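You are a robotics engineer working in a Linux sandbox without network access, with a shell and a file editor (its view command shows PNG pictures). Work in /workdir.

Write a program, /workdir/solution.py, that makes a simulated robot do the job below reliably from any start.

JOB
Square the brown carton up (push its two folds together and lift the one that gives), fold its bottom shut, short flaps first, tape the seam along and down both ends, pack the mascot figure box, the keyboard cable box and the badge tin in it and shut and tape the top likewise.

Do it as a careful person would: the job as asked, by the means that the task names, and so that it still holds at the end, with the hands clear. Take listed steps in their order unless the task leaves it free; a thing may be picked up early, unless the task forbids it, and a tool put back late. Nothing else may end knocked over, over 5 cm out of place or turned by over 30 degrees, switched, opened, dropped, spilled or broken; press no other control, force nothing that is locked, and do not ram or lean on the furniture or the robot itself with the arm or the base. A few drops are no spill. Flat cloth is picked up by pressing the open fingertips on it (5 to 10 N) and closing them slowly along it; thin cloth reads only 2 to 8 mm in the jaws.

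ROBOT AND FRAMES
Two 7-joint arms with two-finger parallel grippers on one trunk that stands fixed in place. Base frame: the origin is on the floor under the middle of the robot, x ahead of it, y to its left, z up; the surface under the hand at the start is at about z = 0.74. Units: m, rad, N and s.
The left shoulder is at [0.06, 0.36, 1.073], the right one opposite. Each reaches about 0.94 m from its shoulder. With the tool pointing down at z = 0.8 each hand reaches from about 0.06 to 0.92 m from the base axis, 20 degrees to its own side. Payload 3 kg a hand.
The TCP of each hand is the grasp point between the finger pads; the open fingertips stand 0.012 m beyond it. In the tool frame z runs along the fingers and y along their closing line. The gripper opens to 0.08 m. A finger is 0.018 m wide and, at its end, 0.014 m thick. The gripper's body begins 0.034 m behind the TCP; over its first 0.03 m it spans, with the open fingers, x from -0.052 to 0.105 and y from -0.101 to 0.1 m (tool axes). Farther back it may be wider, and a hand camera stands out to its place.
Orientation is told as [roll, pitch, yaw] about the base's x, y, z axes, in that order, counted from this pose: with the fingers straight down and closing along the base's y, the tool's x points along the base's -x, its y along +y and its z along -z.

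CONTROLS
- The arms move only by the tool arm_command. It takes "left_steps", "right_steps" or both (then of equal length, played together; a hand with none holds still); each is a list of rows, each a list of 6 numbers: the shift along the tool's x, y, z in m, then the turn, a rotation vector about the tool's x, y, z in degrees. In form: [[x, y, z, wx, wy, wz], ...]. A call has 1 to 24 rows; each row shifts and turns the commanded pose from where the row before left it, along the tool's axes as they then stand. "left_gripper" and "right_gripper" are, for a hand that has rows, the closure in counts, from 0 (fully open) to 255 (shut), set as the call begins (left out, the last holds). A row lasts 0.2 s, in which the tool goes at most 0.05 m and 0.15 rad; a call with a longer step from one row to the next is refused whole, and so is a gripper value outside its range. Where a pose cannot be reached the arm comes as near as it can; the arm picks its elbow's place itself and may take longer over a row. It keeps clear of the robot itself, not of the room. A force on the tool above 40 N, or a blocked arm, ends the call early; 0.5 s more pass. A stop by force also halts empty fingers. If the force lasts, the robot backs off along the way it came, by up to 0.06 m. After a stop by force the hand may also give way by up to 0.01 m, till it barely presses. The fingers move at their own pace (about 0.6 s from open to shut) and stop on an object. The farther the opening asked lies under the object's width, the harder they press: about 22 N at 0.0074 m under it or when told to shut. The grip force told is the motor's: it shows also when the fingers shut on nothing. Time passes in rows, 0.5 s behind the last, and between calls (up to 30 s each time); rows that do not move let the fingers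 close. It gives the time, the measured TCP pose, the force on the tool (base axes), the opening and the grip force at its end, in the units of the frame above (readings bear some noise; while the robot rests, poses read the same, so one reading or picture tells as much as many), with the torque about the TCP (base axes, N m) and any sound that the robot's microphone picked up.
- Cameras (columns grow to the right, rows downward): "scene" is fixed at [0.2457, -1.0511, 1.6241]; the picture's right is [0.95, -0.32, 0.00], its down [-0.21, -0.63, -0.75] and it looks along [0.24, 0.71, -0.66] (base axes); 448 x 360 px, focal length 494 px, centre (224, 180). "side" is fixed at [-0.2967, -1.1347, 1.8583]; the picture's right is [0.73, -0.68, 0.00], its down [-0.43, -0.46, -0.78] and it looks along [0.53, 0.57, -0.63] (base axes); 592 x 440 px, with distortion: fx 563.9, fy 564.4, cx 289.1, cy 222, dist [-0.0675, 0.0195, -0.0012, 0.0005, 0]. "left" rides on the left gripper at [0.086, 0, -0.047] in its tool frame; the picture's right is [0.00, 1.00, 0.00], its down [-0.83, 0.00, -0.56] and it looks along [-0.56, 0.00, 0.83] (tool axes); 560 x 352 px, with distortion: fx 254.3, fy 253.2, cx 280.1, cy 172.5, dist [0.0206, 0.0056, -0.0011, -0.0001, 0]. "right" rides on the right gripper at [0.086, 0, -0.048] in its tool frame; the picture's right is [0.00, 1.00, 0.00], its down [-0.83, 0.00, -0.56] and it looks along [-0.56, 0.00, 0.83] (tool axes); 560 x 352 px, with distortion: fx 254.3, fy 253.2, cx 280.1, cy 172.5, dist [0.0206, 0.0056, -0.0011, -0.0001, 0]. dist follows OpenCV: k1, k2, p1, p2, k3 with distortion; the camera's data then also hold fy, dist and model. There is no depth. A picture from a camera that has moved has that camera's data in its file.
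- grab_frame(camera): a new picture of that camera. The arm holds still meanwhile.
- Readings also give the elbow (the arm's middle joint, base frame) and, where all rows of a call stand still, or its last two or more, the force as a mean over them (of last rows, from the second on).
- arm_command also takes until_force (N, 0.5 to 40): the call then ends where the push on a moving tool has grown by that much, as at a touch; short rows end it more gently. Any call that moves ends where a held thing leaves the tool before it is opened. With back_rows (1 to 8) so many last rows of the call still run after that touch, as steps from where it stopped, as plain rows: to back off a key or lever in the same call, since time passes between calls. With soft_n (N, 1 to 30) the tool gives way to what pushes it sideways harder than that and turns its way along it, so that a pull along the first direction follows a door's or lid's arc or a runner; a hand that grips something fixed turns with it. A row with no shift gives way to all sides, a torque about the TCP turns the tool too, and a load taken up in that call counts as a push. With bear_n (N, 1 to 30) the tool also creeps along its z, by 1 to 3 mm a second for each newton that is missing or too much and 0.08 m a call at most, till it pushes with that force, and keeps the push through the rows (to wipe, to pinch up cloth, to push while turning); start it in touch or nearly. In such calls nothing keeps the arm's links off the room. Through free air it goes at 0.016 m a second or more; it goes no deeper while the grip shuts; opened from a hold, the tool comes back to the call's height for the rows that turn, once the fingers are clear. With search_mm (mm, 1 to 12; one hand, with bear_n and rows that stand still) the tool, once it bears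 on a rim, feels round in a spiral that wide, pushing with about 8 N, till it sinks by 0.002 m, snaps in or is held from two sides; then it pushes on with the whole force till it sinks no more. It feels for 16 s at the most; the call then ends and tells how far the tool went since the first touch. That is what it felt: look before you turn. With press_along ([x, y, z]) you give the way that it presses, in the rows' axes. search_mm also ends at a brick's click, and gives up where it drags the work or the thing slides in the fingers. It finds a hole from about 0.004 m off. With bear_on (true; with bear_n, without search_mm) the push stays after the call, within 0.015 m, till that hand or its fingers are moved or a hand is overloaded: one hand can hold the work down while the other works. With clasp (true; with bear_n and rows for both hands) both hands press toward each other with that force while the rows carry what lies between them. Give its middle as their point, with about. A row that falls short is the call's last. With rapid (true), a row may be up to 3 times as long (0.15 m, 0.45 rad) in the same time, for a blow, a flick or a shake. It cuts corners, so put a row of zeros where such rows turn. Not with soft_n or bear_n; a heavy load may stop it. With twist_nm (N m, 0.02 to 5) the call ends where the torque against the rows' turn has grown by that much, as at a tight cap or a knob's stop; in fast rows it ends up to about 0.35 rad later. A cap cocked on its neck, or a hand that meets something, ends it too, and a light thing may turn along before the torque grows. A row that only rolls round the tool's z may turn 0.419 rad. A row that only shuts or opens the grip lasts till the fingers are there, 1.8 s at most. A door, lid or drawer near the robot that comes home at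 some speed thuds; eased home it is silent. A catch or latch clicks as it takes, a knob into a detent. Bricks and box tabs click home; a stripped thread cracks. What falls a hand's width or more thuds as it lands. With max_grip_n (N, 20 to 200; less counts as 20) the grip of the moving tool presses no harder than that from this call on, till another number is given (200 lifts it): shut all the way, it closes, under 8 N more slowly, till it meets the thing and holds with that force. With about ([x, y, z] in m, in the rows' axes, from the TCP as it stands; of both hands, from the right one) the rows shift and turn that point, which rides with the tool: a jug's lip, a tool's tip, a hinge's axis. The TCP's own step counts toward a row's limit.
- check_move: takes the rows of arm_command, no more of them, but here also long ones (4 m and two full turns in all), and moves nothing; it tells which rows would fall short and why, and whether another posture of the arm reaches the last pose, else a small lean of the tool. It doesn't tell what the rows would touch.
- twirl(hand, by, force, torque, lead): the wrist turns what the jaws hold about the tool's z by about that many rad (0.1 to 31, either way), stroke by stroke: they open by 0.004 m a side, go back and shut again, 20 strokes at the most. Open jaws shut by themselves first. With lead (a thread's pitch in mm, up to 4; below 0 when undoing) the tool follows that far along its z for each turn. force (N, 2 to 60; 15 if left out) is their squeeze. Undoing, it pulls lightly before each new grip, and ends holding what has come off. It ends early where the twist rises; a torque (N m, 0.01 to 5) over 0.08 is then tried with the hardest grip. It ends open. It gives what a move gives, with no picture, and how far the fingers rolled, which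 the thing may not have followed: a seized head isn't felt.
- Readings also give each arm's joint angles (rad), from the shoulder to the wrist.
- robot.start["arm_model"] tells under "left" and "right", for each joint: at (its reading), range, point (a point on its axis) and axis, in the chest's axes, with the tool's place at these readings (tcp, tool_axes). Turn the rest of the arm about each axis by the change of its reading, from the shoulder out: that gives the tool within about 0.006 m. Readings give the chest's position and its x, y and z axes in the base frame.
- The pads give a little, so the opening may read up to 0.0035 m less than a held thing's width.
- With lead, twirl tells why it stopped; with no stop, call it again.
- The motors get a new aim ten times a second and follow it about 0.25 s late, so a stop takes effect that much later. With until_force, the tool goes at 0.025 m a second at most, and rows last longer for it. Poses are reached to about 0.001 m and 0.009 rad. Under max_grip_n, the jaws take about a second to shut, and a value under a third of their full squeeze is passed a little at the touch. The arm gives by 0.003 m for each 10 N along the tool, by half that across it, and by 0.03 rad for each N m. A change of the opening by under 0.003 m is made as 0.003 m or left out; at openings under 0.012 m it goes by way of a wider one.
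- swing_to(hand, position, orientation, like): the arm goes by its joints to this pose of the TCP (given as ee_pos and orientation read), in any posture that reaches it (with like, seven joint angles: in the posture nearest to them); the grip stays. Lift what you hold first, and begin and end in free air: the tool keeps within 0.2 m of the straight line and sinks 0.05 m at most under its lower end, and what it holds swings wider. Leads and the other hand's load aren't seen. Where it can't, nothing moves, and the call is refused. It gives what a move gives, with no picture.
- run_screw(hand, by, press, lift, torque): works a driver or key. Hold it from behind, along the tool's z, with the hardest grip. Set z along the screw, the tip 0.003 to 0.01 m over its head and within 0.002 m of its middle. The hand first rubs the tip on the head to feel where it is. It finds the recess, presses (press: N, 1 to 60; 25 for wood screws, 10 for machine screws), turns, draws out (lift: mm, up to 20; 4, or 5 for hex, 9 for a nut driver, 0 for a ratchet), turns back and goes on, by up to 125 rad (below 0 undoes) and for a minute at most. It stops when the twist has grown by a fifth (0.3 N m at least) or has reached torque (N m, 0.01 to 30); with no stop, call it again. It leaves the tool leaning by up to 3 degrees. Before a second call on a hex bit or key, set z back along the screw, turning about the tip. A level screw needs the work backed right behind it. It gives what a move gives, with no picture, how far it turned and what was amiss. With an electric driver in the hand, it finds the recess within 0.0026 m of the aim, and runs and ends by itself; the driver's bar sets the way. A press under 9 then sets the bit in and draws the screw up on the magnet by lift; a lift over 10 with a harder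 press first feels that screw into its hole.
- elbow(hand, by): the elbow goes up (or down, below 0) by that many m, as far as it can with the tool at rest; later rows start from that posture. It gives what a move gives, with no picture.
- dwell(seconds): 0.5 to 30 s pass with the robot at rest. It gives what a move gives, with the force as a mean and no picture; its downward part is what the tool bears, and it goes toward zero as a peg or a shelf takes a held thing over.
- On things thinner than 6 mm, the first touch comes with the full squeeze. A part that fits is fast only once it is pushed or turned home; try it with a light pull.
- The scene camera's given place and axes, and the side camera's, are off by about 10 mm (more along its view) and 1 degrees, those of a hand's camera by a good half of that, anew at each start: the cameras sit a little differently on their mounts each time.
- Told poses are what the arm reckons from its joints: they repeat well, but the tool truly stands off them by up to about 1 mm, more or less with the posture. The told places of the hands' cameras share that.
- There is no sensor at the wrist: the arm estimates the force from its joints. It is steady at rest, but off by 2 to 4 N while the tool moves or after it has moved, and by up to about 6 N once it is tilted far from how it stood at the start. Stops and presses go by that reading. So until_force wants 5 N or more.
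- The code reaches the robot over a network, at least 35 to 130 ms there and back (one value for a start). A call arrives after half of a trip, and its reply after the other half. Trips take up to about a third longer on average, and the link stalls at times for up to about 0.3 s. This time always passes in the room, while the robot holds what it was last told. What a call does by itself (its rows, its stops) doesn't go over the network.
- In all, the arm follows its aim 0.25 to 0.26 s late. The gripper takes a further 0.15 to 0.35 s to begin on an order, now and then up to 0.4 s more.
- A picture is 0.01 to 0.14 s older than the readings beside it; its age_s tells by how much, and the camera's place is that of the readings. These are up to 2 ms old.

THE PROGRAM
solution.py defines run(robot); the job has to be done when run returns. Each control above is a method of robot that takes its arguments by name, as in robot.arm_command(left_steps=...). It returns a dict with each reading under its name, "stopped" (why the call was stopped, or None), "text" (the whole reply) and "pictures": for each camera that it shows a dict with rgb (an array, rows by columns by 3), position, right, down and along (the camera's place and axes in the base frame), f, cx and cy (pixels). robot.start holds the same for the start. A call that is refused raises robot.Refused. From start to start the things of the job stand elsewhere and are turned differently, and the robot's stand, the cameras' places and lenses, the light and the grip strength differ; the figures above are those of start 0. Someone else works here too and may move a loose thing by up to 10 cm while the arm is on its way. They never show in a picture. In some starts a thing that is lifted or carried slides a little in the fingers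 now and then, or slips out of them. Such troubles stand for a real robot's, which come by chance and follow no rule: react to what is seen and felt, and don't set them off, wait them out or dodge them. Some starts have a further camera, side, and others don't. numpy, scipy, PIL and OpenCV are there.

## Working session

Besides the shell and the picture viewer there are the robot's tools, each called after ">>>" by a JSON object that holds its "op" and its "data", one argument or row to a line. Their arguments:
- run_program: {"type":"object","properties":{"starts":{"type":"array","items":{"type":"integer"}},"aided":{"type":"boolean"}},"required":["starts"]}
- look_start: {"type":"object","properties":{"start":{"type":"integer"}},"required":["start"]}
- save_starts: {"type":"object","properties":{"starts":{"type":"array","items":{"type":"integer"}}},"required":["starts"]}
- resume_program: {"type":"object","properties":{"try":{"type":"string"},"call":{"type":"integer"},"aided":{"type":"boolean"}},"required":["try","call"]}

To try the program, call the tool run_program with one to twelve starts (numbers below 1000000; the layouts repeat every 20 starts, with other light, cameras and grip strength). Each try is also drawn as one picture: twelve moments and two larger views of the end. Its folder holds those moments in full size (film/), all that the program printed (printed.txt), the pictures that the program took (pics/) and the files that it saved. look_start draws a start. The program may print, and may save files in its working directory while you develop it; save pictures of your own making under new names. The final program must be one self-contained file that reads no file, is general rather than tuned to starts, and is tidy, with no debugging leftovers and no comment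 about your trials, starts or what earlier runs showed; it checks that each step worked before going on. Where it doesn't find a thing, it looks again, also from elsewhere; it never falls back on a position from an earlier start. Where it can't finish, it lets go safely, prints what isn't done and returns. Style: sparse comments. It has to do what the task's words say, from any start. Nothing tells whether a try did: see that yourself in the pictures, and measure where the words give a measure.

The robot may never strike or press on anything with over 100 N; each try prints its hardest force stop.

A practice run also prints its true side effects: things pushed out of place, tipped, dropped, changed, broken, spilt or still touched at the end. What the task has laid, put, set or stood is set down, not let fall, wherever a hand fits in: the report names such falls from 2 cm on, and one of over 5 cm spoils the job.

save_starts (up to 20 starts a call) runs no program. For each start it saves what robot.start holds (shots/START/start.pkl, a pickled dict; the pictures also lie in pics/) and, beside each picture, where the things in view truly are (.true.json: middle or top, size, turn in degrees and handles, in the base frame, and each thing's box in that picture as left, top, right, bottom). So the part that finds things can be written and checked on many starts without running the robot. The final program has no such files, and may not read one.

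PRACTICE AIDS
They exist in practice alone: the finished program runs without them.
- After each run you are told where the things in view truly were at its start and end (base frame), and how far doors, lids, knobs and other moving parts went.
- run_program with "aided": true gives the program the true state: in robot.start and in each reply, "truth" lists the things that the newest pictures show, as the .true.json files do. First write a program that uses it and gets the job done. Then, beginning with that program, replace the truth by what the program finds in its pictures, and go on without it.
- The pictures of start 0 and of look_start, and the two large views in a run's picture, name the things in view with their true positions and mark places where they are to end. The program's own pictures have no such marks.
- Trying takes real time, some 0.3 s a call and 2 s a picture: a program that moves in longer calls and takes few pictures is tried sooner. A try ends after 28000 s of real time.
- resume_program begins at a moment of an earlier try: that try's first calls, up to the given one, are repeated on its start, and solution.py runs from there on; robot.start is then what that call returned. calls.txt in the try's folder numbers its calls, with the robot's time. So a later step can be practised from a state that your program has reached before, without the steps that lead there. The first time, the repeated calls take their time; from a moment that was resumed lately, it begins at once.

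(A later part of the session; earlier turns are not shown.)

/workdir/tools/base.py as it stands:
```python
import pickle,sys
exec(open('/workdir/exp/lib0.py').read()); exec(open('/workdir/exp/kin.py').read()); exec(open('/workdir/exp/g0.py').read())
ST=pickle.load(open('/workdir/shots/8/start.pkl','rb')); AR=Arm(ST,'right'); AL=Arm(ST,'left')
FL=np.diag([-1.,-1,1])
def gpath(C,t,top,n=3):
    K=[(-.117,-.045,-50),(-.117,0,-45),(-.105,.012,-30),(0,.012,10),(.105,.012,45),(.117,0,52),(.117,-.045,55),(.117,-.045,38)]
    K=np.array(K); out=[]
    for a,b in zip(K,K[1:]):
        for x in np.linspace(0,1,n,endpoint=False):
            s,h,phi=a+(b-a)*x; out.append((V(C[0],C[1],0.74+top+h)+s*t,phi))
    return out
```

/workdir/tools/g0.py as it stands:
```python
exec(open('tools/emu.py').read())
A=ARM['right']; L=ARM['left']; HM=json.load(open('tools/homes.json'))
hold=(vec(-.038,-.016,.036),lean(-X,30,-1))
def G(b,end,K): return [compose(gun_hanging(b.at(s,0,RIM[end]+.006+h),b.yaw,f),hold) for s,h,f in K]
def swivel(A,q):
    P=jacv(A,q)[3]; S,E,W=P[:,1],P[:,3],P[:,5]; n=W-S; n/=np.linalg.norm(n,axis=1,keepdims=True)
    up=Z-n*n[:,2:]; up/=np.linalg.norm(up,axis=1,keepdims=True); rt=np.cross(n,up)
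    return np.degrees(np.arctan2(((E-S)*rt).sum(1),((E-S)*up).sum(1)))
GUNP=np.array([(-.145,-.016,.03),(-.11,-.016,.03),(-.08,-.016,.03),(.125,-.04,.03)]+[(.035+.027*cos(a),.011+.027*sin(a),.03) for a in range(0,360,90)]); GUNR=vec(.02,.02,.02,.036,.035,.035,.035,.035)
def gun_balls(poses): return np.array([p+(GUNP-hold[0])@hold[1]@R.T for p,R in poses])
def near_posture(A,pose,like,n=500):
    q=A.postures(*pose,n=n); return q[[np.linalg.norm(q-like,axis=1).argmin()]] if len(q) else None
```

```bash
cd /workdir && cat src/base.py src/shapes.py
```

```text
"""Squares a flat carton up, shuts and tapes its bottom, packs three things, shuts and tapes its top."""
from functools import partial

import cv2
import numpy as np
from scipy.optimize import least_squares
from scipy.spatial.transform import Rotation

X, Y, Z = np.eye(3)
HANDS = ('left', 'right')
SIDE = {'left': 1, 'right': -1}
DOWN = np.diag([-1.0, 1.0, -1.0])
TIP = 0.012
OPEN, SHUT = 0, 255
SHOULDER = {h: np.array([0.06, 0.36 * s, 1.073]) for h, s in SIDE.items()}
TABLE, CLEAR = 0.74, 1.08


class Trouble(Exception):
    pass


# ---------------------------------------------------------------- geometry

def vec(*values):
    return np.array(values, float)


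def unit(v):
    return v / np.linalg.norm(v)


def cos(deg):
    return np.cos(np.radians(deg))


def sin(deg):
    return np.sin(np.radians(deg))


def rot(axis, deg):
    return Rotation.from_rotvec(unit(axis) * np.radians(deg)).as_matrix()


def heading(deg):
    return vec(cos(deg), sin(deg), 0)


def bearing(v):
    return np.degrees(np.arctan2(v[1], v[0]))


def wrap(deg, period=360):
    return (deg + period / 2) % period - period / 2


def frame(z, x=None, y=None):
    z = unit(z)
    x = unit(np.cross(y, z) if x is None else x - z * (x @ z))
    return np.column_stack([x, np.cross(z, x), z])


def down(yaw=0):
    return rot(Z, yaw) @ DOWN


def lean(toward, deg, camera=1):
    """Tool pointing down, its wrist leaning `toward`; the camera on that side (1) or opposite (-1)."""
    return frame(-cos(deg) * Z - sin(deg) * toward, x=camera * (cos(deg) * toward - sin(deg) * Z))


def touching(point, normal, R):
    """Pose in which the fingertips' foremost edge lies on a surface."""
    return point - R @ vec(-0.009 * np.clip(8 * normal @ R[:, 0], -1, 1), 0, TIP), R


def shifted(pose, by):
    return pose[0] + by, pose[1]


def angle_between(a, b):
    return Rotation.from_matrix(a[1].T @ b[1]).magnitude()


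def between(a, b, n):
    turn = Rotation.from_matrix(a[1].T @ b[1]).as_rotvec()
    return [(a[0] + (b[0] - a[0]) * k, a[1] @ Rotation.from_rotvec(turn * k).as_matrix())
            for k in np.arange(1, n + 1) / n]


def ramp(keys, steps):
    """Rows of numbers through the keys, no column changing by more than its step."""
    keys = np.array(keys, float)
    out = [keys[0]]
    for a, b in zip(keys, keys[1:]):
        n = max(1, int(np.ceil(np.max(np.abs(b - a) / steps))))
        out += [a + (b - a) * k / n for k in range(1, n + 1)]
    return out


def counts(opening):
    return int(round(255 * (1 - opening / 0.08)))


# ---------------------------------------------------------------- the arms

class Arms:
    def __init__(self, robot):
        self.robot = robot
        self.now = robot.start
        self.heard = ''
        self.aim = {h: self.pose(h) for h in HANDS}

    def pose(self, hand):
        R = Rotation.from_euler('xyz', self.now[hand + '_orientation']).as_matrix() @ DOWN
        return vec(*self.now[hand + '_ee_pos']), R

    def force(self, hand):
        return vec(*self.now[hand + '_force'])

    def width(self, hand):
        return self.now[hand + '_width']

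    def call(self, name, **args):
        try:
            reply = getattr(self.robot, name)(**args)
        except self.robot.Refused as refusal:
            raise Trouble(str(refusal)) from refusal
        if 'left_ee_pos' in reply:
            self.now = reply
        self.heard += str(reply.get('heard', ''))
        return reply

    def rows(self, start, poses):
        out = []
        for (p0, R0), (p1, R1) in zip([start] + poses, poses):
            turn = Rotation.from_matrix(R0.T @ R1).as_rotvec(degrees=True)
            out.append([float(v) for v in np.r_[R0.T @ (p1 - p0), turn]])
        return out

    def move(self, step=0.045, grip=None, must=True, left=None, right=None, **options):
        """Takes the hands together through their poses; tells whether they got to the end."""
        goals = {h: g if isinstance(g, list) else [g] for h, g in zip(HANDS, (left, right)) if g is not None}
        paths = {h: [self.aim[h]] for h in goals}
        for k in range(max(map(len, goals.values()))):
            legs = {h: (paths[h][-1], g[min(k, len(g) - 1)]) for h, g in goals.items()}
            n = max(max(np.linalg.norm(b[0] - a[0]) / step, angle_between(a, b) / 0.14) for a, b in legs.values())
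            for h, (a, b) in legs.items():
                paths[h] += between(a, b, max(1, int(np.ceil(n - 1e-6))))
        for i in range(1, len(next(iter(paths.values()))), 24):
            args = {h + '_steps': self.rows(p[i - 1], p[i:i + 24]) for h, p in paths.items()}
            args.update({h + '_gripper': g for h, g in (grip or {}).items()})
            reply = self.call('arm_command', **args, **options)
            why = reply['stopped'] or next((k for k in reply if 'out of reach' in k), None)
            for h, p in paths.items():
                self.aim[h] = self.pose(h) if why else p[i:i + 24][-1]
            if why and must:
                raise Trouble(why)
            if why:
                return False
        return True

    def play(self, moments, step=0.045, **options):
        return self.move(step, **{h: [m[h] for m in moments] for h in moments[0]}, **options)

    def lag(self, hand):
        """How far what the hand touches keeps it from its aim."""
        return self.pose(hand)[0] - self.aim[hand][0]

    def rise(self, height, *hands):
        low = {h: (vec(*self.aim[h][0][:2], height), self.aim[h][1]) for h in hands or HANDS if self.aim[h][0][2] < height}
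        if low:
            self.move(**low)

    def grip(self, **args):
        closure = {h: args.pop(h) for h in HANDS if h in args}
        self.move(grip=closure, **{h: [self.aim[h]] * 2 for h in closure}, **args)

    def pressed_apart(self, direction):
        return abs((self.lag('left') - self.lag('right')) @ direction)

    def holds(self, hand, width):
        return 0.45 * width < self.width(hand) < width + 0.006

    def swing(self, hand, pose, wrist=None):
        """Goes by the joints, so as to arrive with the elbow up and the wrist as asked or unwound."""
        toward = bearing(pose[0] - SHOULDER[hand])
        spin = wrap(SIDE[hand] * (bearing(-pose[1][:, 0]) - toward) + 45) - 45
        like = (-SIDE[hand] * np.radians(toward), 0.2, 0, 2.2, *(wrist or (0, 0.9, np.radians(spin))))
        try:
            reply = self.call('swing_to', hand=hand, position=pose[0].tolist(), like=[float(v) for v in like],
                              orientation=Rotation.from_matrix(pose[1] @ DOWN).as_euler('xyz').tolist())
        except Trouble:
            note('REFUSED', hand)
            return self.move(**{hand: pose})
        self.aim[hand] = self.pose(hand) if reply['stopped'] else pose
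        if reply['stopped']:
            raise Trouble(reply['stopped'])

    def travel(self, wrist=None, grip=None, **poses):
        """Up clear of everything, across and down to the poses."""
        self.rise(CLEAR, *poses)
        for h in sorted(poses, key=lambda h: SIDE[h] * (self.aim[h][0] - poses[h][0])[1]):
            above = vec(*poses[h][0][:2], max(poses[h][0][2], CLEAR)), poses[h][1]
            if np.linalg.norm(above[0] - self.aim[h][0]) > 0.04 or angle_between(above, self.aim[h]) > 0.2:
                self.swing(h, above, wrist)
        self.move(grip=grip, **poses)


# ---------------------------------------------------------------- the things, and the hands' poses on them

HALF_LONG, HALF_WIDE, WALL, FLAP, BOARD = 0.105, 0.075, 0.101, 0.076, 0.0036
END, FACE = HALF_LONG + BOARD, HALF_WIDE + BOARD
HINGE = HALF_WIDE + BOARD / 2
RIM = {'bottom': 0.173, 'top': 0.099}
ITEMS = {'mascot figure box': (0.110, 0.052, 0.042), 'keyboard cable box': (0.100, 0.050, 0.032),
         'badge tin': (0.054, 0.054, 0.030)}
ITEM_COLOURS = dict(zip(ITEMS, ('purple', 'teal', 'red')))
TRAY = (0.150, 0.300, 0.006)
# in the frame of the lying tape gun: x toward its nose, z up from the table
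ROLL, ROLLER, HANDLE = vec(0.035, 0.011, 0.03), vec(0.1415, -0.049, 0.029), vec(-0.038, -0.016, 0.036)
GUN_LEAN, HANDLE_WIDTH, TAPING_YAW = 26, 0.022, 123


class Place:
    """A spot on the table with a heading u (v is to the left of u), and what is known of the thing there."""

    def __init__(self, x, y, yaw, **traits):
        self.x, self.y, self.yaw = x, y, yaw
        self.__dict__.update(traits)
        self.u, self.v = heading(yaw), heading(yaw + 90)
        self.spot = np.array([[x, y, yaw]], float)

    def at(self, u=0, v=0, z=0):
        return vec(self.x, self.y, TABLE + z) + u * self.u + v * self.v

    def moved(self, u=0, v=0, turn=0):
        return Place(*self.at(u, v)[:2], self.yaw + turn)

    def toward(self, other, k):
        return Place(self.x + k * (other.x - self.x), self.y + k * (other.y - self.y),
                     self.yaw + k * wrap(other.yaw - self.yaw))

    def gap(self, other, period=360):
        return np.hypot(self.x - other.x, self.y - other.y) + 0.002 * abs(wrap(self.yaw - other.yaw, period))


ORIGIN = Place(0, 0, 0)


CAMERA_AT = vec(0.086, 0, -0.0475)
CAMERA_AXES = np.column_stack([Y, unit(vec(-0.8264, 0, -0.563)), unit(vec(-0.563, 0, 0.8264))])


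def viewing(eye, target, yaw):
    """Hand pose that puts its camera at eye, looking at target, the hand turned by yaw."""
    along = unit(target - eye)
    right = heading(yaw + 90)
    right = unit(right - along * (right @ along))
    R = np.column_stack([right, np.cross(along, right), along]) @ CAMERA_AXES.T
    return eye - R @ CAMERA_AT, R


def on_flat(spot, height):
    """Both hands upright, either side of a spot whose heading runs from the left hand to the right."""
    return {h: touching(spot.at(-0.1 * s, 0, 2 * BOARD + height), Z, lean(-s * spot.u, 0)) for h, s in SIDE.items()}


def squeeze(flat, angle, rock, left_lean, right_lean, press):
    """Hands on the two folds of the carton, opened by angle and rocked onto its lower crease."""
    crease, u = flat.at(0.03, 0, 0.0033), flat.u
    press -= 0.0033 * min(1, angle / 60)
    left, right = lean(-u, left_lean), lean(u, right_lean)
    return {'left': (crease + 2 * HALF_LONG * (sin(rock) * Z - cos(rock) * u) + press * u
                     + left @ vec(0.009, 0, -0.011), left),
            'right': (crease + 2 * HALF_WIDE * (sin(angle - rock) * Z + cos(angle - rock) * u) - press * u
                      + right @ vec(0.009, 0, -0.0085), right)}


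SQUEEZE = ((2, 0, 0, -12, 0.009), (12, 0, 0, -11, 0.009), (40, 0, 0, 0, 0.002), (60, 12, 5, 0, 0.001),
           (90, 32, 12, 0, 0), (128, 54, 27, 10, 0), (133, 52, 38, 25, 0), (135, 45.6, 50, 45, 0.003))


def upend(place, height, turn, spread=0):
    """Hands on the fully squeezed carton, its middle over the place and turned toward standing."""
    angle, rock, left_lean, right_lean, press = SQUEEZE[-1]
    middle = sum(p for p, _ in squeeze(place, *SQUEEZE[-1]).values()) / 2
    ease = 250 * spread
    K = rot(-place.u, turn)
    hands = squeeze(place, angle, rock, left_lean - ease, right_lean - ease, press - spread)
    return {h: (place.at(z=height) + K @ (p - middle), K @ R) for h, (p, R) in hands.items()}


def over_near_flap(box, rim, above=0):
    return box.at(0, HINGE, rim + FLAP - 0.014 + above), lean(box.u, 0)


def on_short_flaps(box, rim, inward, height):
    """One open finger of each hand on a short flap."""
    hands = {}
    for h, s in SIDE.items():
        R = rot(box.v, 10 * s) @ frame(-Z, y=box.u)
        hands[h] = box.at(s * (0.107 - inward), 0, rim + height) - R @ vec(0, -s * 0.04, TIP), R
    return hands


def across_short_flaps(box, rim, height):
    return touching(box.at(0, 0.03, rim + height), Z, lean(box.v, 0))


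def pinching_long_flap(box, rim, hand, angle, back=0):
    """The left hand takes the far flap, the right hand the near one, each from its own end."""
    s = SIDE[hand]
    K = rot(box.u, -s * angle)
    return box.at(0, -s * HINGE, rim + 0.004) + K @ (0.062 * Z + s * (0.093 + back) * box.u), K @ lean(s * box.u, 72, -1)


def on_long_flaps(box, rim, angle, above=0):
    """Shut fingers of the left hand on the outer face of the far flap, of the right hand on the near one."""
    out = HINGE + 0.012 - 0.052 * sin(angle)
    return {h: touching(box.at(0.055 * s, -s * out, rim + 0.006 + 0.052 * cos(angle) + above), Z, lean(s * box.u, 22))
            for h, s in SIDE.items()}


def on_seam(box, rim, along, height):
    return touching(box.at(along, 0, rim + 0.006 + height), Z, lean(box.u, 13))


def at_walls(place, half, rim, slant, gap, height=0):
    """Open fingers against two opposite walls, half from the middle along the place's heading."""
    return {h: touching(place.at(s * (half + gap), 0, rim - 0.028 + height), s * place.u, lean(s * place.u, slant))
            for h, s in SIDE.items()}


def compose(a, b):
    return a[0] + a[1] @ b[0], a[1] @ b[1]


def on_handle(angle, slid=vec(0, 0, 0), sag=0):
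    """Pose of the hand in the frame of the tape gun."""
    return HANDLE + slid, rot(Z, -sag) @ lean(-X, angle, -1)


def gun_lying(gun, above=0):
    return gun.at(z=above), rot(Z, gun.yaw)


def rolling(box, along, height, tilt):
    """Pose of the tape gun with its roller over the seam's line and its handle tilted toward the travel."""
    R = rot(Z, box.yaw + 90) @ rot(X, tilt) @ rot(Y, 90)
    return box.at(along, 0, RIM[box.up] + 0.006 + height) - R @ ROLLER, R


def clasp(place, height, roll, left_gap, right_gap):
    """Fingertips on both end walls: the left pair turns the carton, the right tip is its pivot."""
    point, u = place.at(z=height), place.u
    pivot = lean(rot(Z, 8) @ -u, 77, -1)
    corner = vec(0.009, 0.008 * np.sign(pivot[:, 1] @ u), TIP)
    return {'left': touching(point + (END + left_gap) * u, u, rot(u, roll) @ lean(u, 77, -1)),
            'right': (point - (END + right_gap) * u - pivot @ corner, pivot)}


def on_item(item, slant, depth, yaw):
    toward = heading(yaw)
    return item.at(z=item.base + item.size[2] - depth) + (item.size[0] / 2 - 0.013) * toward * (slant > 0), lean(toward, slant)


def in_box(box, tilt, along, height):
    """The near flap passes between the hand and its camera."""
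    return box.at(along, HINGE - 0.038, height), rot(-box.v, tilt) @ rot(box.u, 18) @ frame(-Z, y=box.u)


# ---------------------------------------------------------------- room on the table

def lattice(low, high, step=0.02):
    axes = [np.linspace(a, b, 1 + int(np.ceil((b - a) / step))) for a, b in zip(low, high)]
    return np.stack(np.meshgrid(*axes), -1).reshape(-1, len(axes))


HAND_POINTS = np.vstack([lattice(*corners) for corners in (
    ((-0.009, -0.04, -0.034), (0.009, 0.04, TIP)), ((-0.022, -0.1, -0.034), (0.022, 0.1, -0.034)),
    ((-0.03, -0.1, -0.1), (0.03, 0.1, -0.046)),
    ((-0.052, -0.017, -0.08), (-0.04, 0.017, -0.042)), ((0.072, -0.02, -0.075), (0.108, 0.02, -0.042)),
    ((-0.04, -0.04, -0.3), (0.04, 0.04, -0.11)))])


def hand_points(*poses):
    poses = [q for pose in poses for q in (pose.values() if isinstance(pose, dict) else [pose])]
    return np.vstack([p + HAND_POINTS @ R.T for p, R in poses])


def outline(half_u, half_v):
    points = lattice((-half_u, -half_v, TABLE + 0.003), (half_u, half_v, TABLE + 0.003))
    return points[(np.abs(points[:, :2]) > vec(half_u, half_v) - 0.001).any(1)]


def underside(*clouds):
    points = np.vstack(clouds)
    points = points[np.argsort(points[:, 2])]
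    return points[np.unique(np.round(points[:, :2] / 0.012), axis=0, return_index=True)[1]]


def solid(place, size, base=0, radius=0, tilt=0):
    R = np.column_stack([place.u, place.v, Z]) @ rot(X, tilt)
    return place.at(z=base) + R[:, 2] * size[2] / 2, R, vec(*size) / 2 - vec(radius, radius, 0), radius


def gun_solids(gun):
    return [solid(gun.moved(-0.088, -0.016), (0.13, 0.02, 0.044)), solid(gun.moved(*ROLL[:2]), (0.108, 0.108, 0.055), radius=0.054),
            solid(gun.moved(0.11, -0.035), (0.09, 0.055, 0.056))]


def leaflet_solid(foot):
    return solid(foot.moved(0, 0.002), (0.42, 0.004, 0.285), tilt=-20)


def item_solid(name, item):
    return solid(item, item.size, item.base, item.size[0] / 2 if 'tin' in name else 0)


def distance(points, solids):
    least = np.full(points.shape[:-1], 1.0, np.float32)
    for centre, R, half, radius in solids:
        q = np.abs((points - centre.astype(np.float32)) @ R.astype(np.float32)) - half.astype(np.float32)
        side = np.hypot(np.maximum(q[..., 0], 0), np.maximum(q[..., 1], 0)) + np.minimum(q[..., :2].max(-1), 0) - radius
        least = np.minimum(least, np.hypot(np.maximum(side, 0), np.maximum(q[..., 2], 0))
                           + np.minimum(np.maximum(side, q[..., 2]), 0))
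    return least


def spread(points, spots):
    """Points given about the origin, as they lie at each spot (x, y, yaw)."""
    c, s = cos(spots[:, 2:]), sin(spots[:, 2:])
    x, y, z = points.T
    return np.stack(np.broadcast_arrays(spots[:, :1] + c * x - s * y, spots[:, 1:2] + s * x + c * y, z), -1)


def room(shape, spots, solids):
    parts = np.array_split(spots, 1 + len(spots) // 200)
    return np.concatenate([distance(spread(shape, part).astype(np.float32), solids).min(1) for part in parts])


def leeway(moments, spots=ORIGIN.spot):
    """How far the wrists stay from being too near to, or too far from, their shoulders."""
    spans = []
    for h, (p, R) in [hand for moment in moments for hand in moment.items()]:
        tcp, wrist = spread(np.array([p, p - 0.207 * R[:, 2]]), spots).transpose(1, 0, 2)
        axis, arm = (tcp - wrist) / 0.207, wrist - SHOULDER[h]
        spans.append(np.hypot((arm * axis).sum(1), np.linalg.norm(np.cross(arm, axis), axis=1) - 0.088))
    return np.minimum(np.min(spans, 0) - 0.24, 0.7 - np.max(spans, 0))


def in_reach(moments, spots):
    margins = leeway(moments, spots)
    return spots[margins >= min(0, margins.max())]
```

```bash
cd /workdir && cat src/view.py src/sight.py
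```

```text
# ---------------------------------------------------------------- pictures

# ranges of log(red / green) and log(blue / green), counted from the table top's
COLOURS = {'brown': ((0.035, 0.62), (-1.2, 0.05)), 'red': ((0.36, 3), (-0.12, 0.6)), 'purple': ((-0.2, 0.4), (0.5, 3)),
           'teal': ((-3, -0.4), (0, 1)), 'plain': ((-0.3, -0.07), (0.12, 0.48)), 'orange': ((0.16, 0.7), (-1.5, -0.16))}


class View:
    """An undistorted picture from a hand's camera."""

    def __init__(self, hand, picture, opening=0.08):
        self.hand = hand
        self.focal, self.centre = vec(picture['f'], picture.get('fy', picture['f'])), vec(picture['cx'], picture['cy'])
        lens = np.array([[self.focal[0], 0, self.centre[0]], [0, self.focal[1], self.centre[1]], [0, 0, 1]])
        self.size = picture['rgb'].shape[1::-1]
        maps = cv2.initUndistortRectifyMap(lens, vec(*picture.get('dist', (0, 0, 0, 0))), None, lens, self.size, cv2.CV_32FC1)
        self.rgb = cv2.remap(np.ascontiguousarray(picture['rgb']), *maps, cv2.INTER_CUBIC, borderMode=cv2.BORDER_REPLICATE)
        self.smooth = cv2.GaussianBlur(self.rgb.astype(np.float32), (0, 0), 0.8)
        logs = np.log(cv2.GaussianBlur(self.smooth, (0, 0), 0.8) + 4)
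        self.tint = logs[..., ::2] - logs[..., 1:2]
        axes = np.column_stack([picture[k] for k in ('right', 'down', 'along')])
        self.told = self.eye, self.axes = vec(*picture['position']), Rotation.from_matrix(axes).as_matrix()
        rays = self.rays(np.stack(np.meshgrid(*map(np.arange, self.size)), -1))
        free = (rays[..., 1] < 0.29) | (np.abs(rays[..., 0]) < 5.1 * opening - 0.12)
        self.free = np.pad(free[4:-4, 4:-4], 4).astype(np.float32)

    def rays(self, pixels):
        return np.concatenate([(pixels - self.centre) / self.focal, np.ones_like(pixels[..., :1])], -1)

    def mounted(self, error):
        return self.told[0] + self.told[1] @ error[3:], self.told[1] @ Rotation.from_rotvec(error[:3]).as_matrix()

    def correct(self, error, table_tint):
        self.eye, self.axes = self.mounted(error)
        self.tint -= table_tint
        return self

    def project(self, points):
        q = (points - self.eye) @ self.axes
        return q[..., :2] / np.maximum(q[..., 2:], 1e-3) * self.focal + self.centre

    def sees(self, points, faces=()):
        """Which points are in the picture, clear of the fingers and not behind one of the faces."""
        seen = sample(self.free, self.project(points)) > 0.99
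        for corner, a, b in faces:
            normal, sight = np.cross(a, b), points - self.eye
            k = (corner - self.eye) @ normal / (sight @ normal + 1e-12)
            on = (self.eye + k[:, None] * sight - corner) @ np.linalg.pinv([a, b])
            seen &= ~((k < 0.985) & (np.abs(on - 0.5) < 0.5).all(1))
        return seen

    def mask(self, colour):
        low, high = np.transpose(COLOURS[colour])
        return ((self.tint > low) & (self.tint < high)).all(-1).astype(np.float32)

    def likeness(self, colour):
        """Highest on the borders of what has the colour, and lower within it."""
        mask = cv2.GaussianBlur(self.mask(colour), (0, 0), 2.2)
        return (0.4 * mask + 4.4 * np.hypot(*np.gradient(mask))) * self.free

    def edges_near(self, points, tangents, reach):
        """For each point of a line: the picture's normal, the best edge along it, and whether there is one."""
        pixels = self.project(points)
        along = self.project(points + 0.002 * tangents) - pixels
        along /= np.linalg.norm(along, axis=1, keepdims=True) + 1e-9
        normal, steps = along[:, ::-1] * (-1, 1), np.arange(-reach - 2, reach + 3)
        strip = pixels[:, None] + steps[:, None] * normal[:, None]
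        profile = np.mean([sample(self.smooth, strip + k * along[:, None]) for k in (-3, -1.5, 0, 1.5, 3)], 0)
        slope = (profile[:, 2:] - profile[:, :-2]) / (profile[:, 2:] + profile[:, :-2] + 30)
        strength = np.hypot(slope.mean(-1), 5 * slope.std(-1))
        before, here, after = strength[:, :-2], strength[:, 1:-1], strength[:, 2:]
        peak = (here >= before) & (here > after) & (here > 0.02)
        offsets = steps[2:-2] + (after - before) / np.maximum(4 * here - 2 * before - 2 * after, 1e-6)
        best = np.argmax(peak * np.sqrt(np.minimum(here, 0.12)) * np.exp(-0.7 * (steps[2:-2] / reach) ** 2), 1)
        rows = np.arange(len(points))
        return normal, pixels + offsets[rows, best, None] * normal, peak[rows, best]


def sample(image, pixels):
    flat = np.clip(pixels, -9, 9999).astype(np.float32).reshape(len(pixels), -1, 2)
    return cv2.remap(image, flat, None, cv2.INTER_LINEAR).reshape(pixels.shape[:-1] + image.shape[2:])


def mount_errors(views):
    """How each hand's camera truly sits, from the features that the views share."""
    sift, found = cv2.SIFT_create(2000, contrastThreshold=0.012, enable_precise_upscale=True), []
    for view in views:
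        grey = cv2.cvtColor(view.rgb, cv2.COLOR_RGB2GRAY)
        keys, marks = sift.detectAndCompute(cv2.convertScaleAbs(grey, alpha=130 / np.median(grey)), view.free.astype(np.uint8))
        found.append((view.rays(cv2.KeyPoint_convert(keys)), marks))
    pairs = [(i, j, found[i][0][a.queryIdx], found[j][0][a.trainIdx]) for i in range(len(views)) for j in range(i)
             for a, b in cv2.BFMatcher().knnMatch(found[i][1], found[j][1], k=2) if a.distance < 0.75 * b.distance]
    i, j, first, second = map(np.array, zip(*pairs))

    def misses(x):
        eyes, axes = map(np.array, zip(*[v.mounted(x.reshape(2, 6)[HANDS.index(v.hand)]) for v in views]))
        a, b, base = np.einsum('nij,nj->ni', axes[i], first), np.einsum('nij,nj->ni', axes[j], second), eyes[i] - eyes[j]
        na, nb = np.cross(base, a), np.cross(base, b)
        return views[0].focal[0] * (na * b).sum(1) / np.sqrt((na * na + nb * nb).sum(1))

    x = np.zeros(12)
    for scale in (4, 1.5, 0.5):
        x = least_squares(lambda x: np.r_[misses(x), x / 0.03], x, loss='cauchy', f_scale=scale, x_scale=0.01).x
    return dict(zip(HANDS, x.reshape(2, 6)))


def table_tint(views):
    points = lattice((0.42, -0.65, TABLE), (0.8, 0.45, TABLE), 0.01)
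    tints = np.vstack([sample(view.tint, view.project(points))[view.sees(points)] for view in views])
    crowd = (np.abs(tints[::50, None] - tints[::5]) < 0.025).all(2).sum(1)
    return np.median(tints[(np.abs(tints - tints[::50][np.argmax(crowd)]) < 0.035).all(1)], 0)


# ---------------------------------------------------------------- wire models: lines, and faces that may hide them

def loop(corners):
    return list(zip(corners, [*corners[1:], corners[0]]))


def circle(centre, radius):
    return loop([centre + radius * 1.003 * heading(a) for a in range(0, 360, 10)])


def block(size, base=0, middle=vec(0, 0, 0)):
    foot = [middle + vec(su * size[0] / 2, sv * size[1] / 2, base) for su, sv in ((1, 1), (-1, 1), (-1, -1), (1, -1))]
    up = size[2] * Z
    return (loop(foot) + loop([p + up for p in foot]) + [(p, p + up) for p in foot],
            [(p, q - p, up) for p, q in loop(foot)] + [(foot[0] + up, foot[1] - foot[0], foot[3] - foot[0])])


def flat_model():
    quarter = np.array([(0.181, 0, 0), (0.181, 0.05, 0), (0.1775, 0.051, 0), (0.1775, 0.1262, 0), (0, 0.1262, 0)]) + 0.008 * Z
    return [(quarter[k] * (u, v, 1), quarter[k + 1] * (u, v, 1)) for k in (0, 2, 3) for u in (1, -1) for v in (1, -1)], []


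def gun_model():
    top = vec(*ROLL[:2], 0.054)
    return circle(top, 0.037) + circle(top, 0.0535) + block((0.128, 0.02, 0.003), 0.039, vec(-0.0885, -0.016, 0))[0][4:8], []


def item_model(name, size, base):
    return (circle((base + size[2]) * Z, size[0] / 2), []) if 'tin' in name else block(size, base)


def leaflet_model():
    up = rot(X, -20) @ Z * 0.16
    left, right = vec(-0.21, 0, 0.001), vec(0.21, 0, 0.001)
    return [(left, right), (left, left + up), (right, right + up)], []


def carton_model(rim, skew, *angles):
    """Four lines for each flap (the short ones first), then the walls' lines."""
    lines, faces = [], []
    for side, angle in zip((X, -X, Y, -Y), angles):
        long = abs(side[1])
        hinge = side * (HINGE if long else END - BOARD / 2) + (rim + 0.004 * long) * Z
        half, out = np.cross(Z, side) * (END - 0.002 if long else HALF_WIDE - 0.002), FLAP * (cos(angle) * Z - sin(angle) * side)
        lines += loop([hinge - half, hinge + half, hinge + out + half, hinge + out - half])
        faces.append((hinge - half, 2 * half, out))
    walls = block((2 * END - 0.002, 2 * FACE - 0.002, rim + 0.003), 0.001)
    shear = np.array([X, heading(90 + skew), Z])
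    return np.array(lines + walls[0][:4] + walls[0][8:]) @ shear, np.array(faces + walls[1][:4]) @ shear


def tipped_model():
    """The open carton lying on a long wall, its shut end at the origin and its flaps along v."""
    lines, faces = (part @ rot(X, -90).T for part in carton_model(RIM['top'], 0, 0, 0, 0, 0))
    faces[:, 0] += FACE * Z
    return lines[showing((0, 0, 0, 0))] + FACE * Z, faces


def showing(angles):
    """Numbers of the carton model's lines that show as edges."""
    shut = min(angles[2:]) > 78
    return [4 * k + line for k, angle in enumerate(angles) for line in range(4)
            if not (line == 0 and angle < 25 or shut and (k < 2 or line == 2))] + list(range(16, 24))


def placed(model, x, y, yaw):
    lines, faces = (np.reshape(part, (-1, n, 3)) @ rot(Z, yaw).T for part, n in zip(model, (2, 3)))
    faces[:, 0] += (x, y, TABLE)
    return lines + (x, y, TABLE), faces


def stations(lines, spacing):
    """Evenly spaced stations on the lines: the line of each and how far along it."""
    ends = np.r_[0, np.cumsum(np.linalg.norm(lines[:, 1] - lines[:, 0], axis=1))]
    at = np.interp(np.arange(spacing / 2, ends[-1], spacing), ends, np.arange(len(ends)))
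    return at.astype(int), at[:, None] % 1


def points_on(lines, index, part):
    return lines[index, 0] * (1 - part) + lines[index, 1] * part


def sweep(views, colour, model, near, span, yaws, step=0.005):
    """The few places within span of near at which the model's level lines best match the colour's borders."""
    lines = np.array(model[0])
    lines = lines[np.abs(lines[:, 0, 2] - lines[:, 1, 2]) < 0.9 * np.linalg.norm(lines[:, 0] - lines[:, 1], axis=1)]
    points = points_on(lines, *stations(lines, np.ptp(lines) / 14))
    levels = np.round(points[:, 2] / 0.008).astype(int)
    margin, n = int(np.linalg.norm(points[:, :2], axis=1).max() / step) + 2, 2 * int(span / step) + 1
    axis = (np.arange(n + 2 * margin) - margin - n // 2) * step
    grid = near.at() + axis[:, None, None] * X + axis[:, None] * Y
    images = [np.dstack([view.likeness(colour), view.free]) for view in views]
    maps = {k: sum(sample(image, view.project(grid + points[levels == k, 2].mean() * Z)) for view, image in zip(views, images))
            for k in set(levels)}
    found = []
    for yaw in yaws:
        cells = np.round((points @ rot(Z, yaw).T)[:, :2] / step).astype(int) + margin
        total = sum(maps[k][i:i + n, j:j + n] for k, (i, j) in zip(levels, cells))
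        score = total[..., 0] / (total[..., 1] + 0.15 * len(points) * len(views))
        i, j = np.unravel_index(np.argmax(score), score.shape)
        found.append((score[i, j], Place(*grid[margin + i, margin + j, :2], yaw)))
    best = []
    for score, place in sorted(found, key=lambda f: -f[0]):
        if score > 0.85 * max(s for s, _ in found) and all(place.gap(other) > 0.025 for other in best):
            best.append(place)
    return best[:3]


def support(views, lines, faces, spacing=0.008):
    """How many of the stations in view lie on an edge of the pictures, and how many are in view."""
    index, part = stations(lines, spacing)
    points, tangents, counted = points_on(lines, index, part), directions(lines)[index], np.zeros(2)
    for view in views:
        seen = view.sees(points, faces)
        if seen.any():
            _, edges, found = view.edges_near(points[seen], tangents[seen], 2)
            counted += (found * np.exp(-((edges - view.project(points[seen])) ** 2).sum(1) / 8)).sum(), seen.sum()
    return counted


def directions(lines):
    spans = lines[:, 1] - lines[:, 0]
    return spans / np.linalg.norm(spans, axis=1, keepdims=True)


def fit(views, build, start, doubt, reaches=(7, 4, 2, 2)):
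    """Moves the model that build makes of its numbers onto the pictures' edges; gives the numbers and the share that matches."""
    x = start = vec(*start)
    index, part = stations(build(*x)[0], 0.008)
    for reach in reaches:
        lines, faces = build(*x)
        points, tangents, matches = points_on(lines, index, part), directions(lines)[index], []
        for view in views:
            seen = np.flatnonzero(view.sees(points, faces))
            if len(seen):
                normals, edges, found = view.edges_near(points[seen], tangents[seen], reach)
                matches.append((view, seen[found], normals[found], edges[found]))

        def misses(x):
            points = points_on(build(*x)[0], index, part)
            off = np.concatenate([[]] + [((view.project(points[k]) - edges) * normals).sum(1) for view, k, normals, edges in matches])
            return np.r_[(x - start) / doubt, 0.5 * off / (1 + (off / (0.6 + 0.25 * reach)) ** 2) ** 0.35]

        x = least_squares(misses, x, x_scale=doubt, max_nfev=8).x
    hits, seen = support(views, *build(*x))
    return x, hits / (seen + 5)


# ---------------------------------------------------------------- finding things

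# angles of the short and of the long flaps from upright
STATES = {'open': (0, 0), 'shorts': (61, 0), 'ajar': (86, 44), 'shut': (90, 90)}
MIDDLE, WHOLE_TABLE, NEARBY = Place(0.55, -0.12, 0), 0.55, 0.13
MATCH = 0.6


def locate(views, colour, model, near, span, yaws):
    """The best place for a rigid model, with the share of it that matches there."""
    seeds = sweep(views, colour, model, near, span, yaws) + [near] * (span <= NEARBY)
    fits = [fit(views, lambda *x: placed(model, *x), seed.spot[0], (0.02, 0.02, 10)) for seed in seeds]
    x, share = max(fits, key=lambda f: f[1], default=(near.spot[0], 0))
    note('share', colour, share)
    return Place(*x, share=share)


def if_sure(place, least=MATCH):
    return place if place.share > least else None


def brightness(views, points):
    seen = np.array([view.sees(points) for view in views])
    values = np.array([sample(view.smooth, view.project(points)).sum(1) for view in views])
    return (values * seen).sum(0) / np.maximum(seen.sum(0), 1e-6)


def find_table_edge(views):
    xs = np.arange(0.21, 0.5, 0.005)
    light = vec(*[np.median(brightness(views, lattice((x, -0.5, TABLE), (x, 0.3, TABLE), 0.01))) for x in xs])
    return xs[np.argmax(light[4:] - light[:-4])] + 0.025


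def find_leaflet(views):
    return if_sure(locate(views, 'plain', leaflet_model(), MIDDLE.moved(0.2), 0.35, range(-130, -49, 4)))


def find_tray(views):
    return if_sure(locate(views, 'plain', block(TRAY), MIDDLE.moved(0, 0.25), 0.35, range(0, 180, 5)))


def find_flat(views, near, span):
    """The heading of the flat carton runs from the fold that is nearer to the slits in its upper layer."""
    def slits(yaw):
        flat = Place(found.x, found.y, yaw)
        return min(brightness(views, np.array([flat.at(u, v, 0.01) for v in (-0.11, -0.09, -0.07, 0.07, 0.09, 0.11)])).mean()
                   for u in np.arange(-0.038, -0.021, 0.002))

    found = locate(views, 'brown', flat_model(), near, span, range(0, 180, 4))
    yaw = min((wrap(found.yaw + k + 90) - 90 for k in (0, 180)), key=slits)
    return if_sure(Place(found.x, found.y, yaw, share=found.share, up='flat'), 0.5)


def find_gun(views, near, span):
    return if_sure(locate(views, 'red', gun_model(), near, span, range(-180, 180, 4)))


def find_hold(view, hand):
    """Lean of the hand on the tape gun's handle and how far it has slid there, from the dark ring round the hub."""
    hub, radii = vec(*ROLL[:2], 0.054), np.arange(0.02, 0.054, 0.0002)
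    p, R = on_handle(GUN_LEAN + 2)
    points = hub + radii[:, None, None] * np.array([heading(a) for a in range(0, 360, 4)])
    pixels = view.project(hand[0] + (points - p) @ R @ hand[1].T)
    light = cv2.blur(sample(view.smooth, pixels).sum(-1), (1, 5)) + 10
    dark = light[10:-10] / np.minimum(light[:-20], light[20:])
    spokes = np.flatnonzero(dark.min(0) < 0.75)
    rays = view.rays(pixels[10 + dark.argmin(0)[spokes], spokes]) @ view.axes.T

    def misses(x):
        p, R = on_handle(x[0], x[1:])
        eye, sights = p + R @ hand[1].T @ (view.eye - hand[0]), rays @ hand[1] @ R.T
        off = (np.linalg.norm(eye + sights * (hub[2] - eye[2]) / sights[:, 2:] - hub, axis=1) - 0.037) / 0.0005
        return np.r_[(x - (GUN_LEAN + 2, 0, 0, 0)) / (8, 0.01, 0.005, 0.001), off / (1 + off ** 2) ** 0.35]

    best = least_squares(misses, vec(GUN_LEAN + 2, 0, 0, 0), x_scale=(1, 0.001, 0.001, 0.001))
    note('ring', best.x * (1, 1e3, 1e3, 1e3), (np.abs(best.fun[4:]) < 0.8).sum(), len(spokes))
    return (best.x[0], best.x[1:] * (1, 0, 1)) if (np.abs(best.fun[4:]) < 0.8).sum() > 30 else None


def find_item(views, near, span, name, tray):
    """The place has the size as the thing lies and the height of its foot."""
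    a, b, c = ITEMS[name]
    for size in [(a, b, c)] if 'tin' in name else [(a, b, c), (a, c, b)]:
        base, place = TRAY[2], near
        for width in (span, 0.02):
            place = locate(views, ITEM_COLOURS[name], item_model(name, size, base), place, width,
                           [0] if 'tin' in name else range(0, 180, 6))
            base = TRAY[2] * (not tray or distance(place.at(z=0.003), [solid(tray, TRAY)]) < 0.005)
        if if_sure(place):
            return Place(place.x, place.y, place.yaw * ('tin' not in name), size=size, base=base)
    return None


def shows_inside(view, box, colour):
    """Whether something of the colour is seen through the carton's mouth."""
    mouth = lattice((-0.1, -0.07, RIM['top']), (0.1, 0.07, RIM['top']), 0.003) @ rot(Z, box.yaw).T + box.at()
    area = (sample(view.mask(colour), view.project(mouth)) * view.sees(mouth)).sum() * 0.003 ** 2
    note('inside', colour, area * 1e6)
    return area > 0.00015


def flap_angle(views, x, rim, k):
    """Tries one flap at all angles."""
    def score(angle):
        lines, faces = placed(carton_model(rim, *x[3:4 + k], angle, *x[5 + k:]), *x[:3])
        hits, seen = support(views, lines[4 * k + 1:4 * k + 4:1 + (angle > 78 and k > 1)], faces)
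        return (hits + 4) / (seen + 16) - 0.002 * abs(angle - x[4 + k])

    return max(range(-6, 93, 3), key=score)


def fit_box(views, rim, x, *reaches):
    shown = showing(x[4:])

    def build(x, y, yaw, *shape):
        lines, faces = placed(carton_model(rim, *shape), x, y, yaw)
        return lines[shown], faces

    return fit(views, build, x, (0.02, 0.02, 10, 4 if x[4] < 25 else 0.3, 2, 2, 2, 2), *reaches)


def find_standing(views, near, span, end, state):
    """The place has the angles of the flaps: the short ones at +u and -u, then the long ones at +v and -v."""
    rim, fits = RIM[end], [(np.zeros(8), 0)]
    for name in sorted(STATES, key=lambda name: name != state):
        angles = np.repeat(STATES[name], 2)
        model = carton_model(rim, 0, *angles)[0][showing(angles)], []
        for seed in sweep(views, 'brown', model, near, span, range(0, 180, 4))[:2]:
            x = fit_box(views, rim, (*seed.spot[0], 0, *angles))[0]
            for k in (2, 3, 0, 1):
                x[4 + k] = flap_angle(views, x, rim, k) if k > 1 or max(x[6:]) < 25 else 88
            fits.append(fit_box(views, rim, (*x[:3], x[3] * (x[4] < 25), *x[4:]), (4, 2, 2)))
        x, share = max(fits, key=lambda f: f[1])
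        if share > MATCH + 0.1:
            break
    note('share', end, share, x[3:])
    return if_sure(Place(*x[:3], share=share, up=end, flaps=x[4:]))


def find_carton(views, near, span, ways, state):
    """Each way that it may rest is 'flat', 'side', or the end that is up."""
    best = None
    for up in ways:
        if up == 'flat':
            found = find_flat(views, near, span)
        elif up == 'side':
            found = if_sure(locate(views, 'brown', tipped_model(), near, span + 0.05, range(40, 141, 4)))
        else:
            found = find_standing(views, near, span, up, state)
        if found and (not best or found.share > best.share):
            best = Place(found.x, found.y, found.yaw, share=found.share, up=up, flaps=getattr(found, 'flaps', None))
        if best and best.share > MATCH + 0.1:
            break
    return best


def shows_tape(views, box):
    """Whether tape runs from down the carton's right end wall to beyond the middle of the seam."""
    top = RIM[box.up] + 0.007
    faces = placed(block((2 * END, 2 * FACE, top)), *box.spot[0])[1]

    def share(path):
        points = np.array([box.at(u, v, z) for u, z in path for v in (-0.008, 0.008)])
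        return np.max([view.sees(points, faces) * sample(view.mask('orange'), view.project(points)) for view in views], 0).mean()

    seam, wall = share([(u, top) for u in np.arange(-0.102, 0.01, 0.002)]), share([(-END, top - z) for z in np.arange(0.01, 0.045, 0.002)])
    note('tape', seam, wall)
    return seam > 0.94 and wall > 0.8
```

```bash
cd /workdir && ./mkm.sh && cat mkm.sh tools/n.sh && wc -l solution.py
```

```text
#!/bin/bash
cd /workdir && ./mk.sh src/base.py src/shapes.py src/view.py src/sight.py src/steps.py src/dev.py && { [ -z "$1" ] || tools/res.sh "$@"; }
#!/bin/bash
# n.sh run [from-line] [cols]: notes without joint angles
for d in runs/$1*; do echo "== $d"; tail -n +${2:-1} $d/notes.txt | sed -e 's/ q\[.*//' -e 's/  */ /g' -e 's/\[ /[/g' -e 's/\. / /g' -e 's/\.\]/]/g' -e 's/ [a-z]*[BT]=-\?0\b//g' -e 's/ backW=[0-9]*//' -e 's/ rightW=[0-9]*//' | cut -c1-${3:-200}; done
1672 solution.py
```

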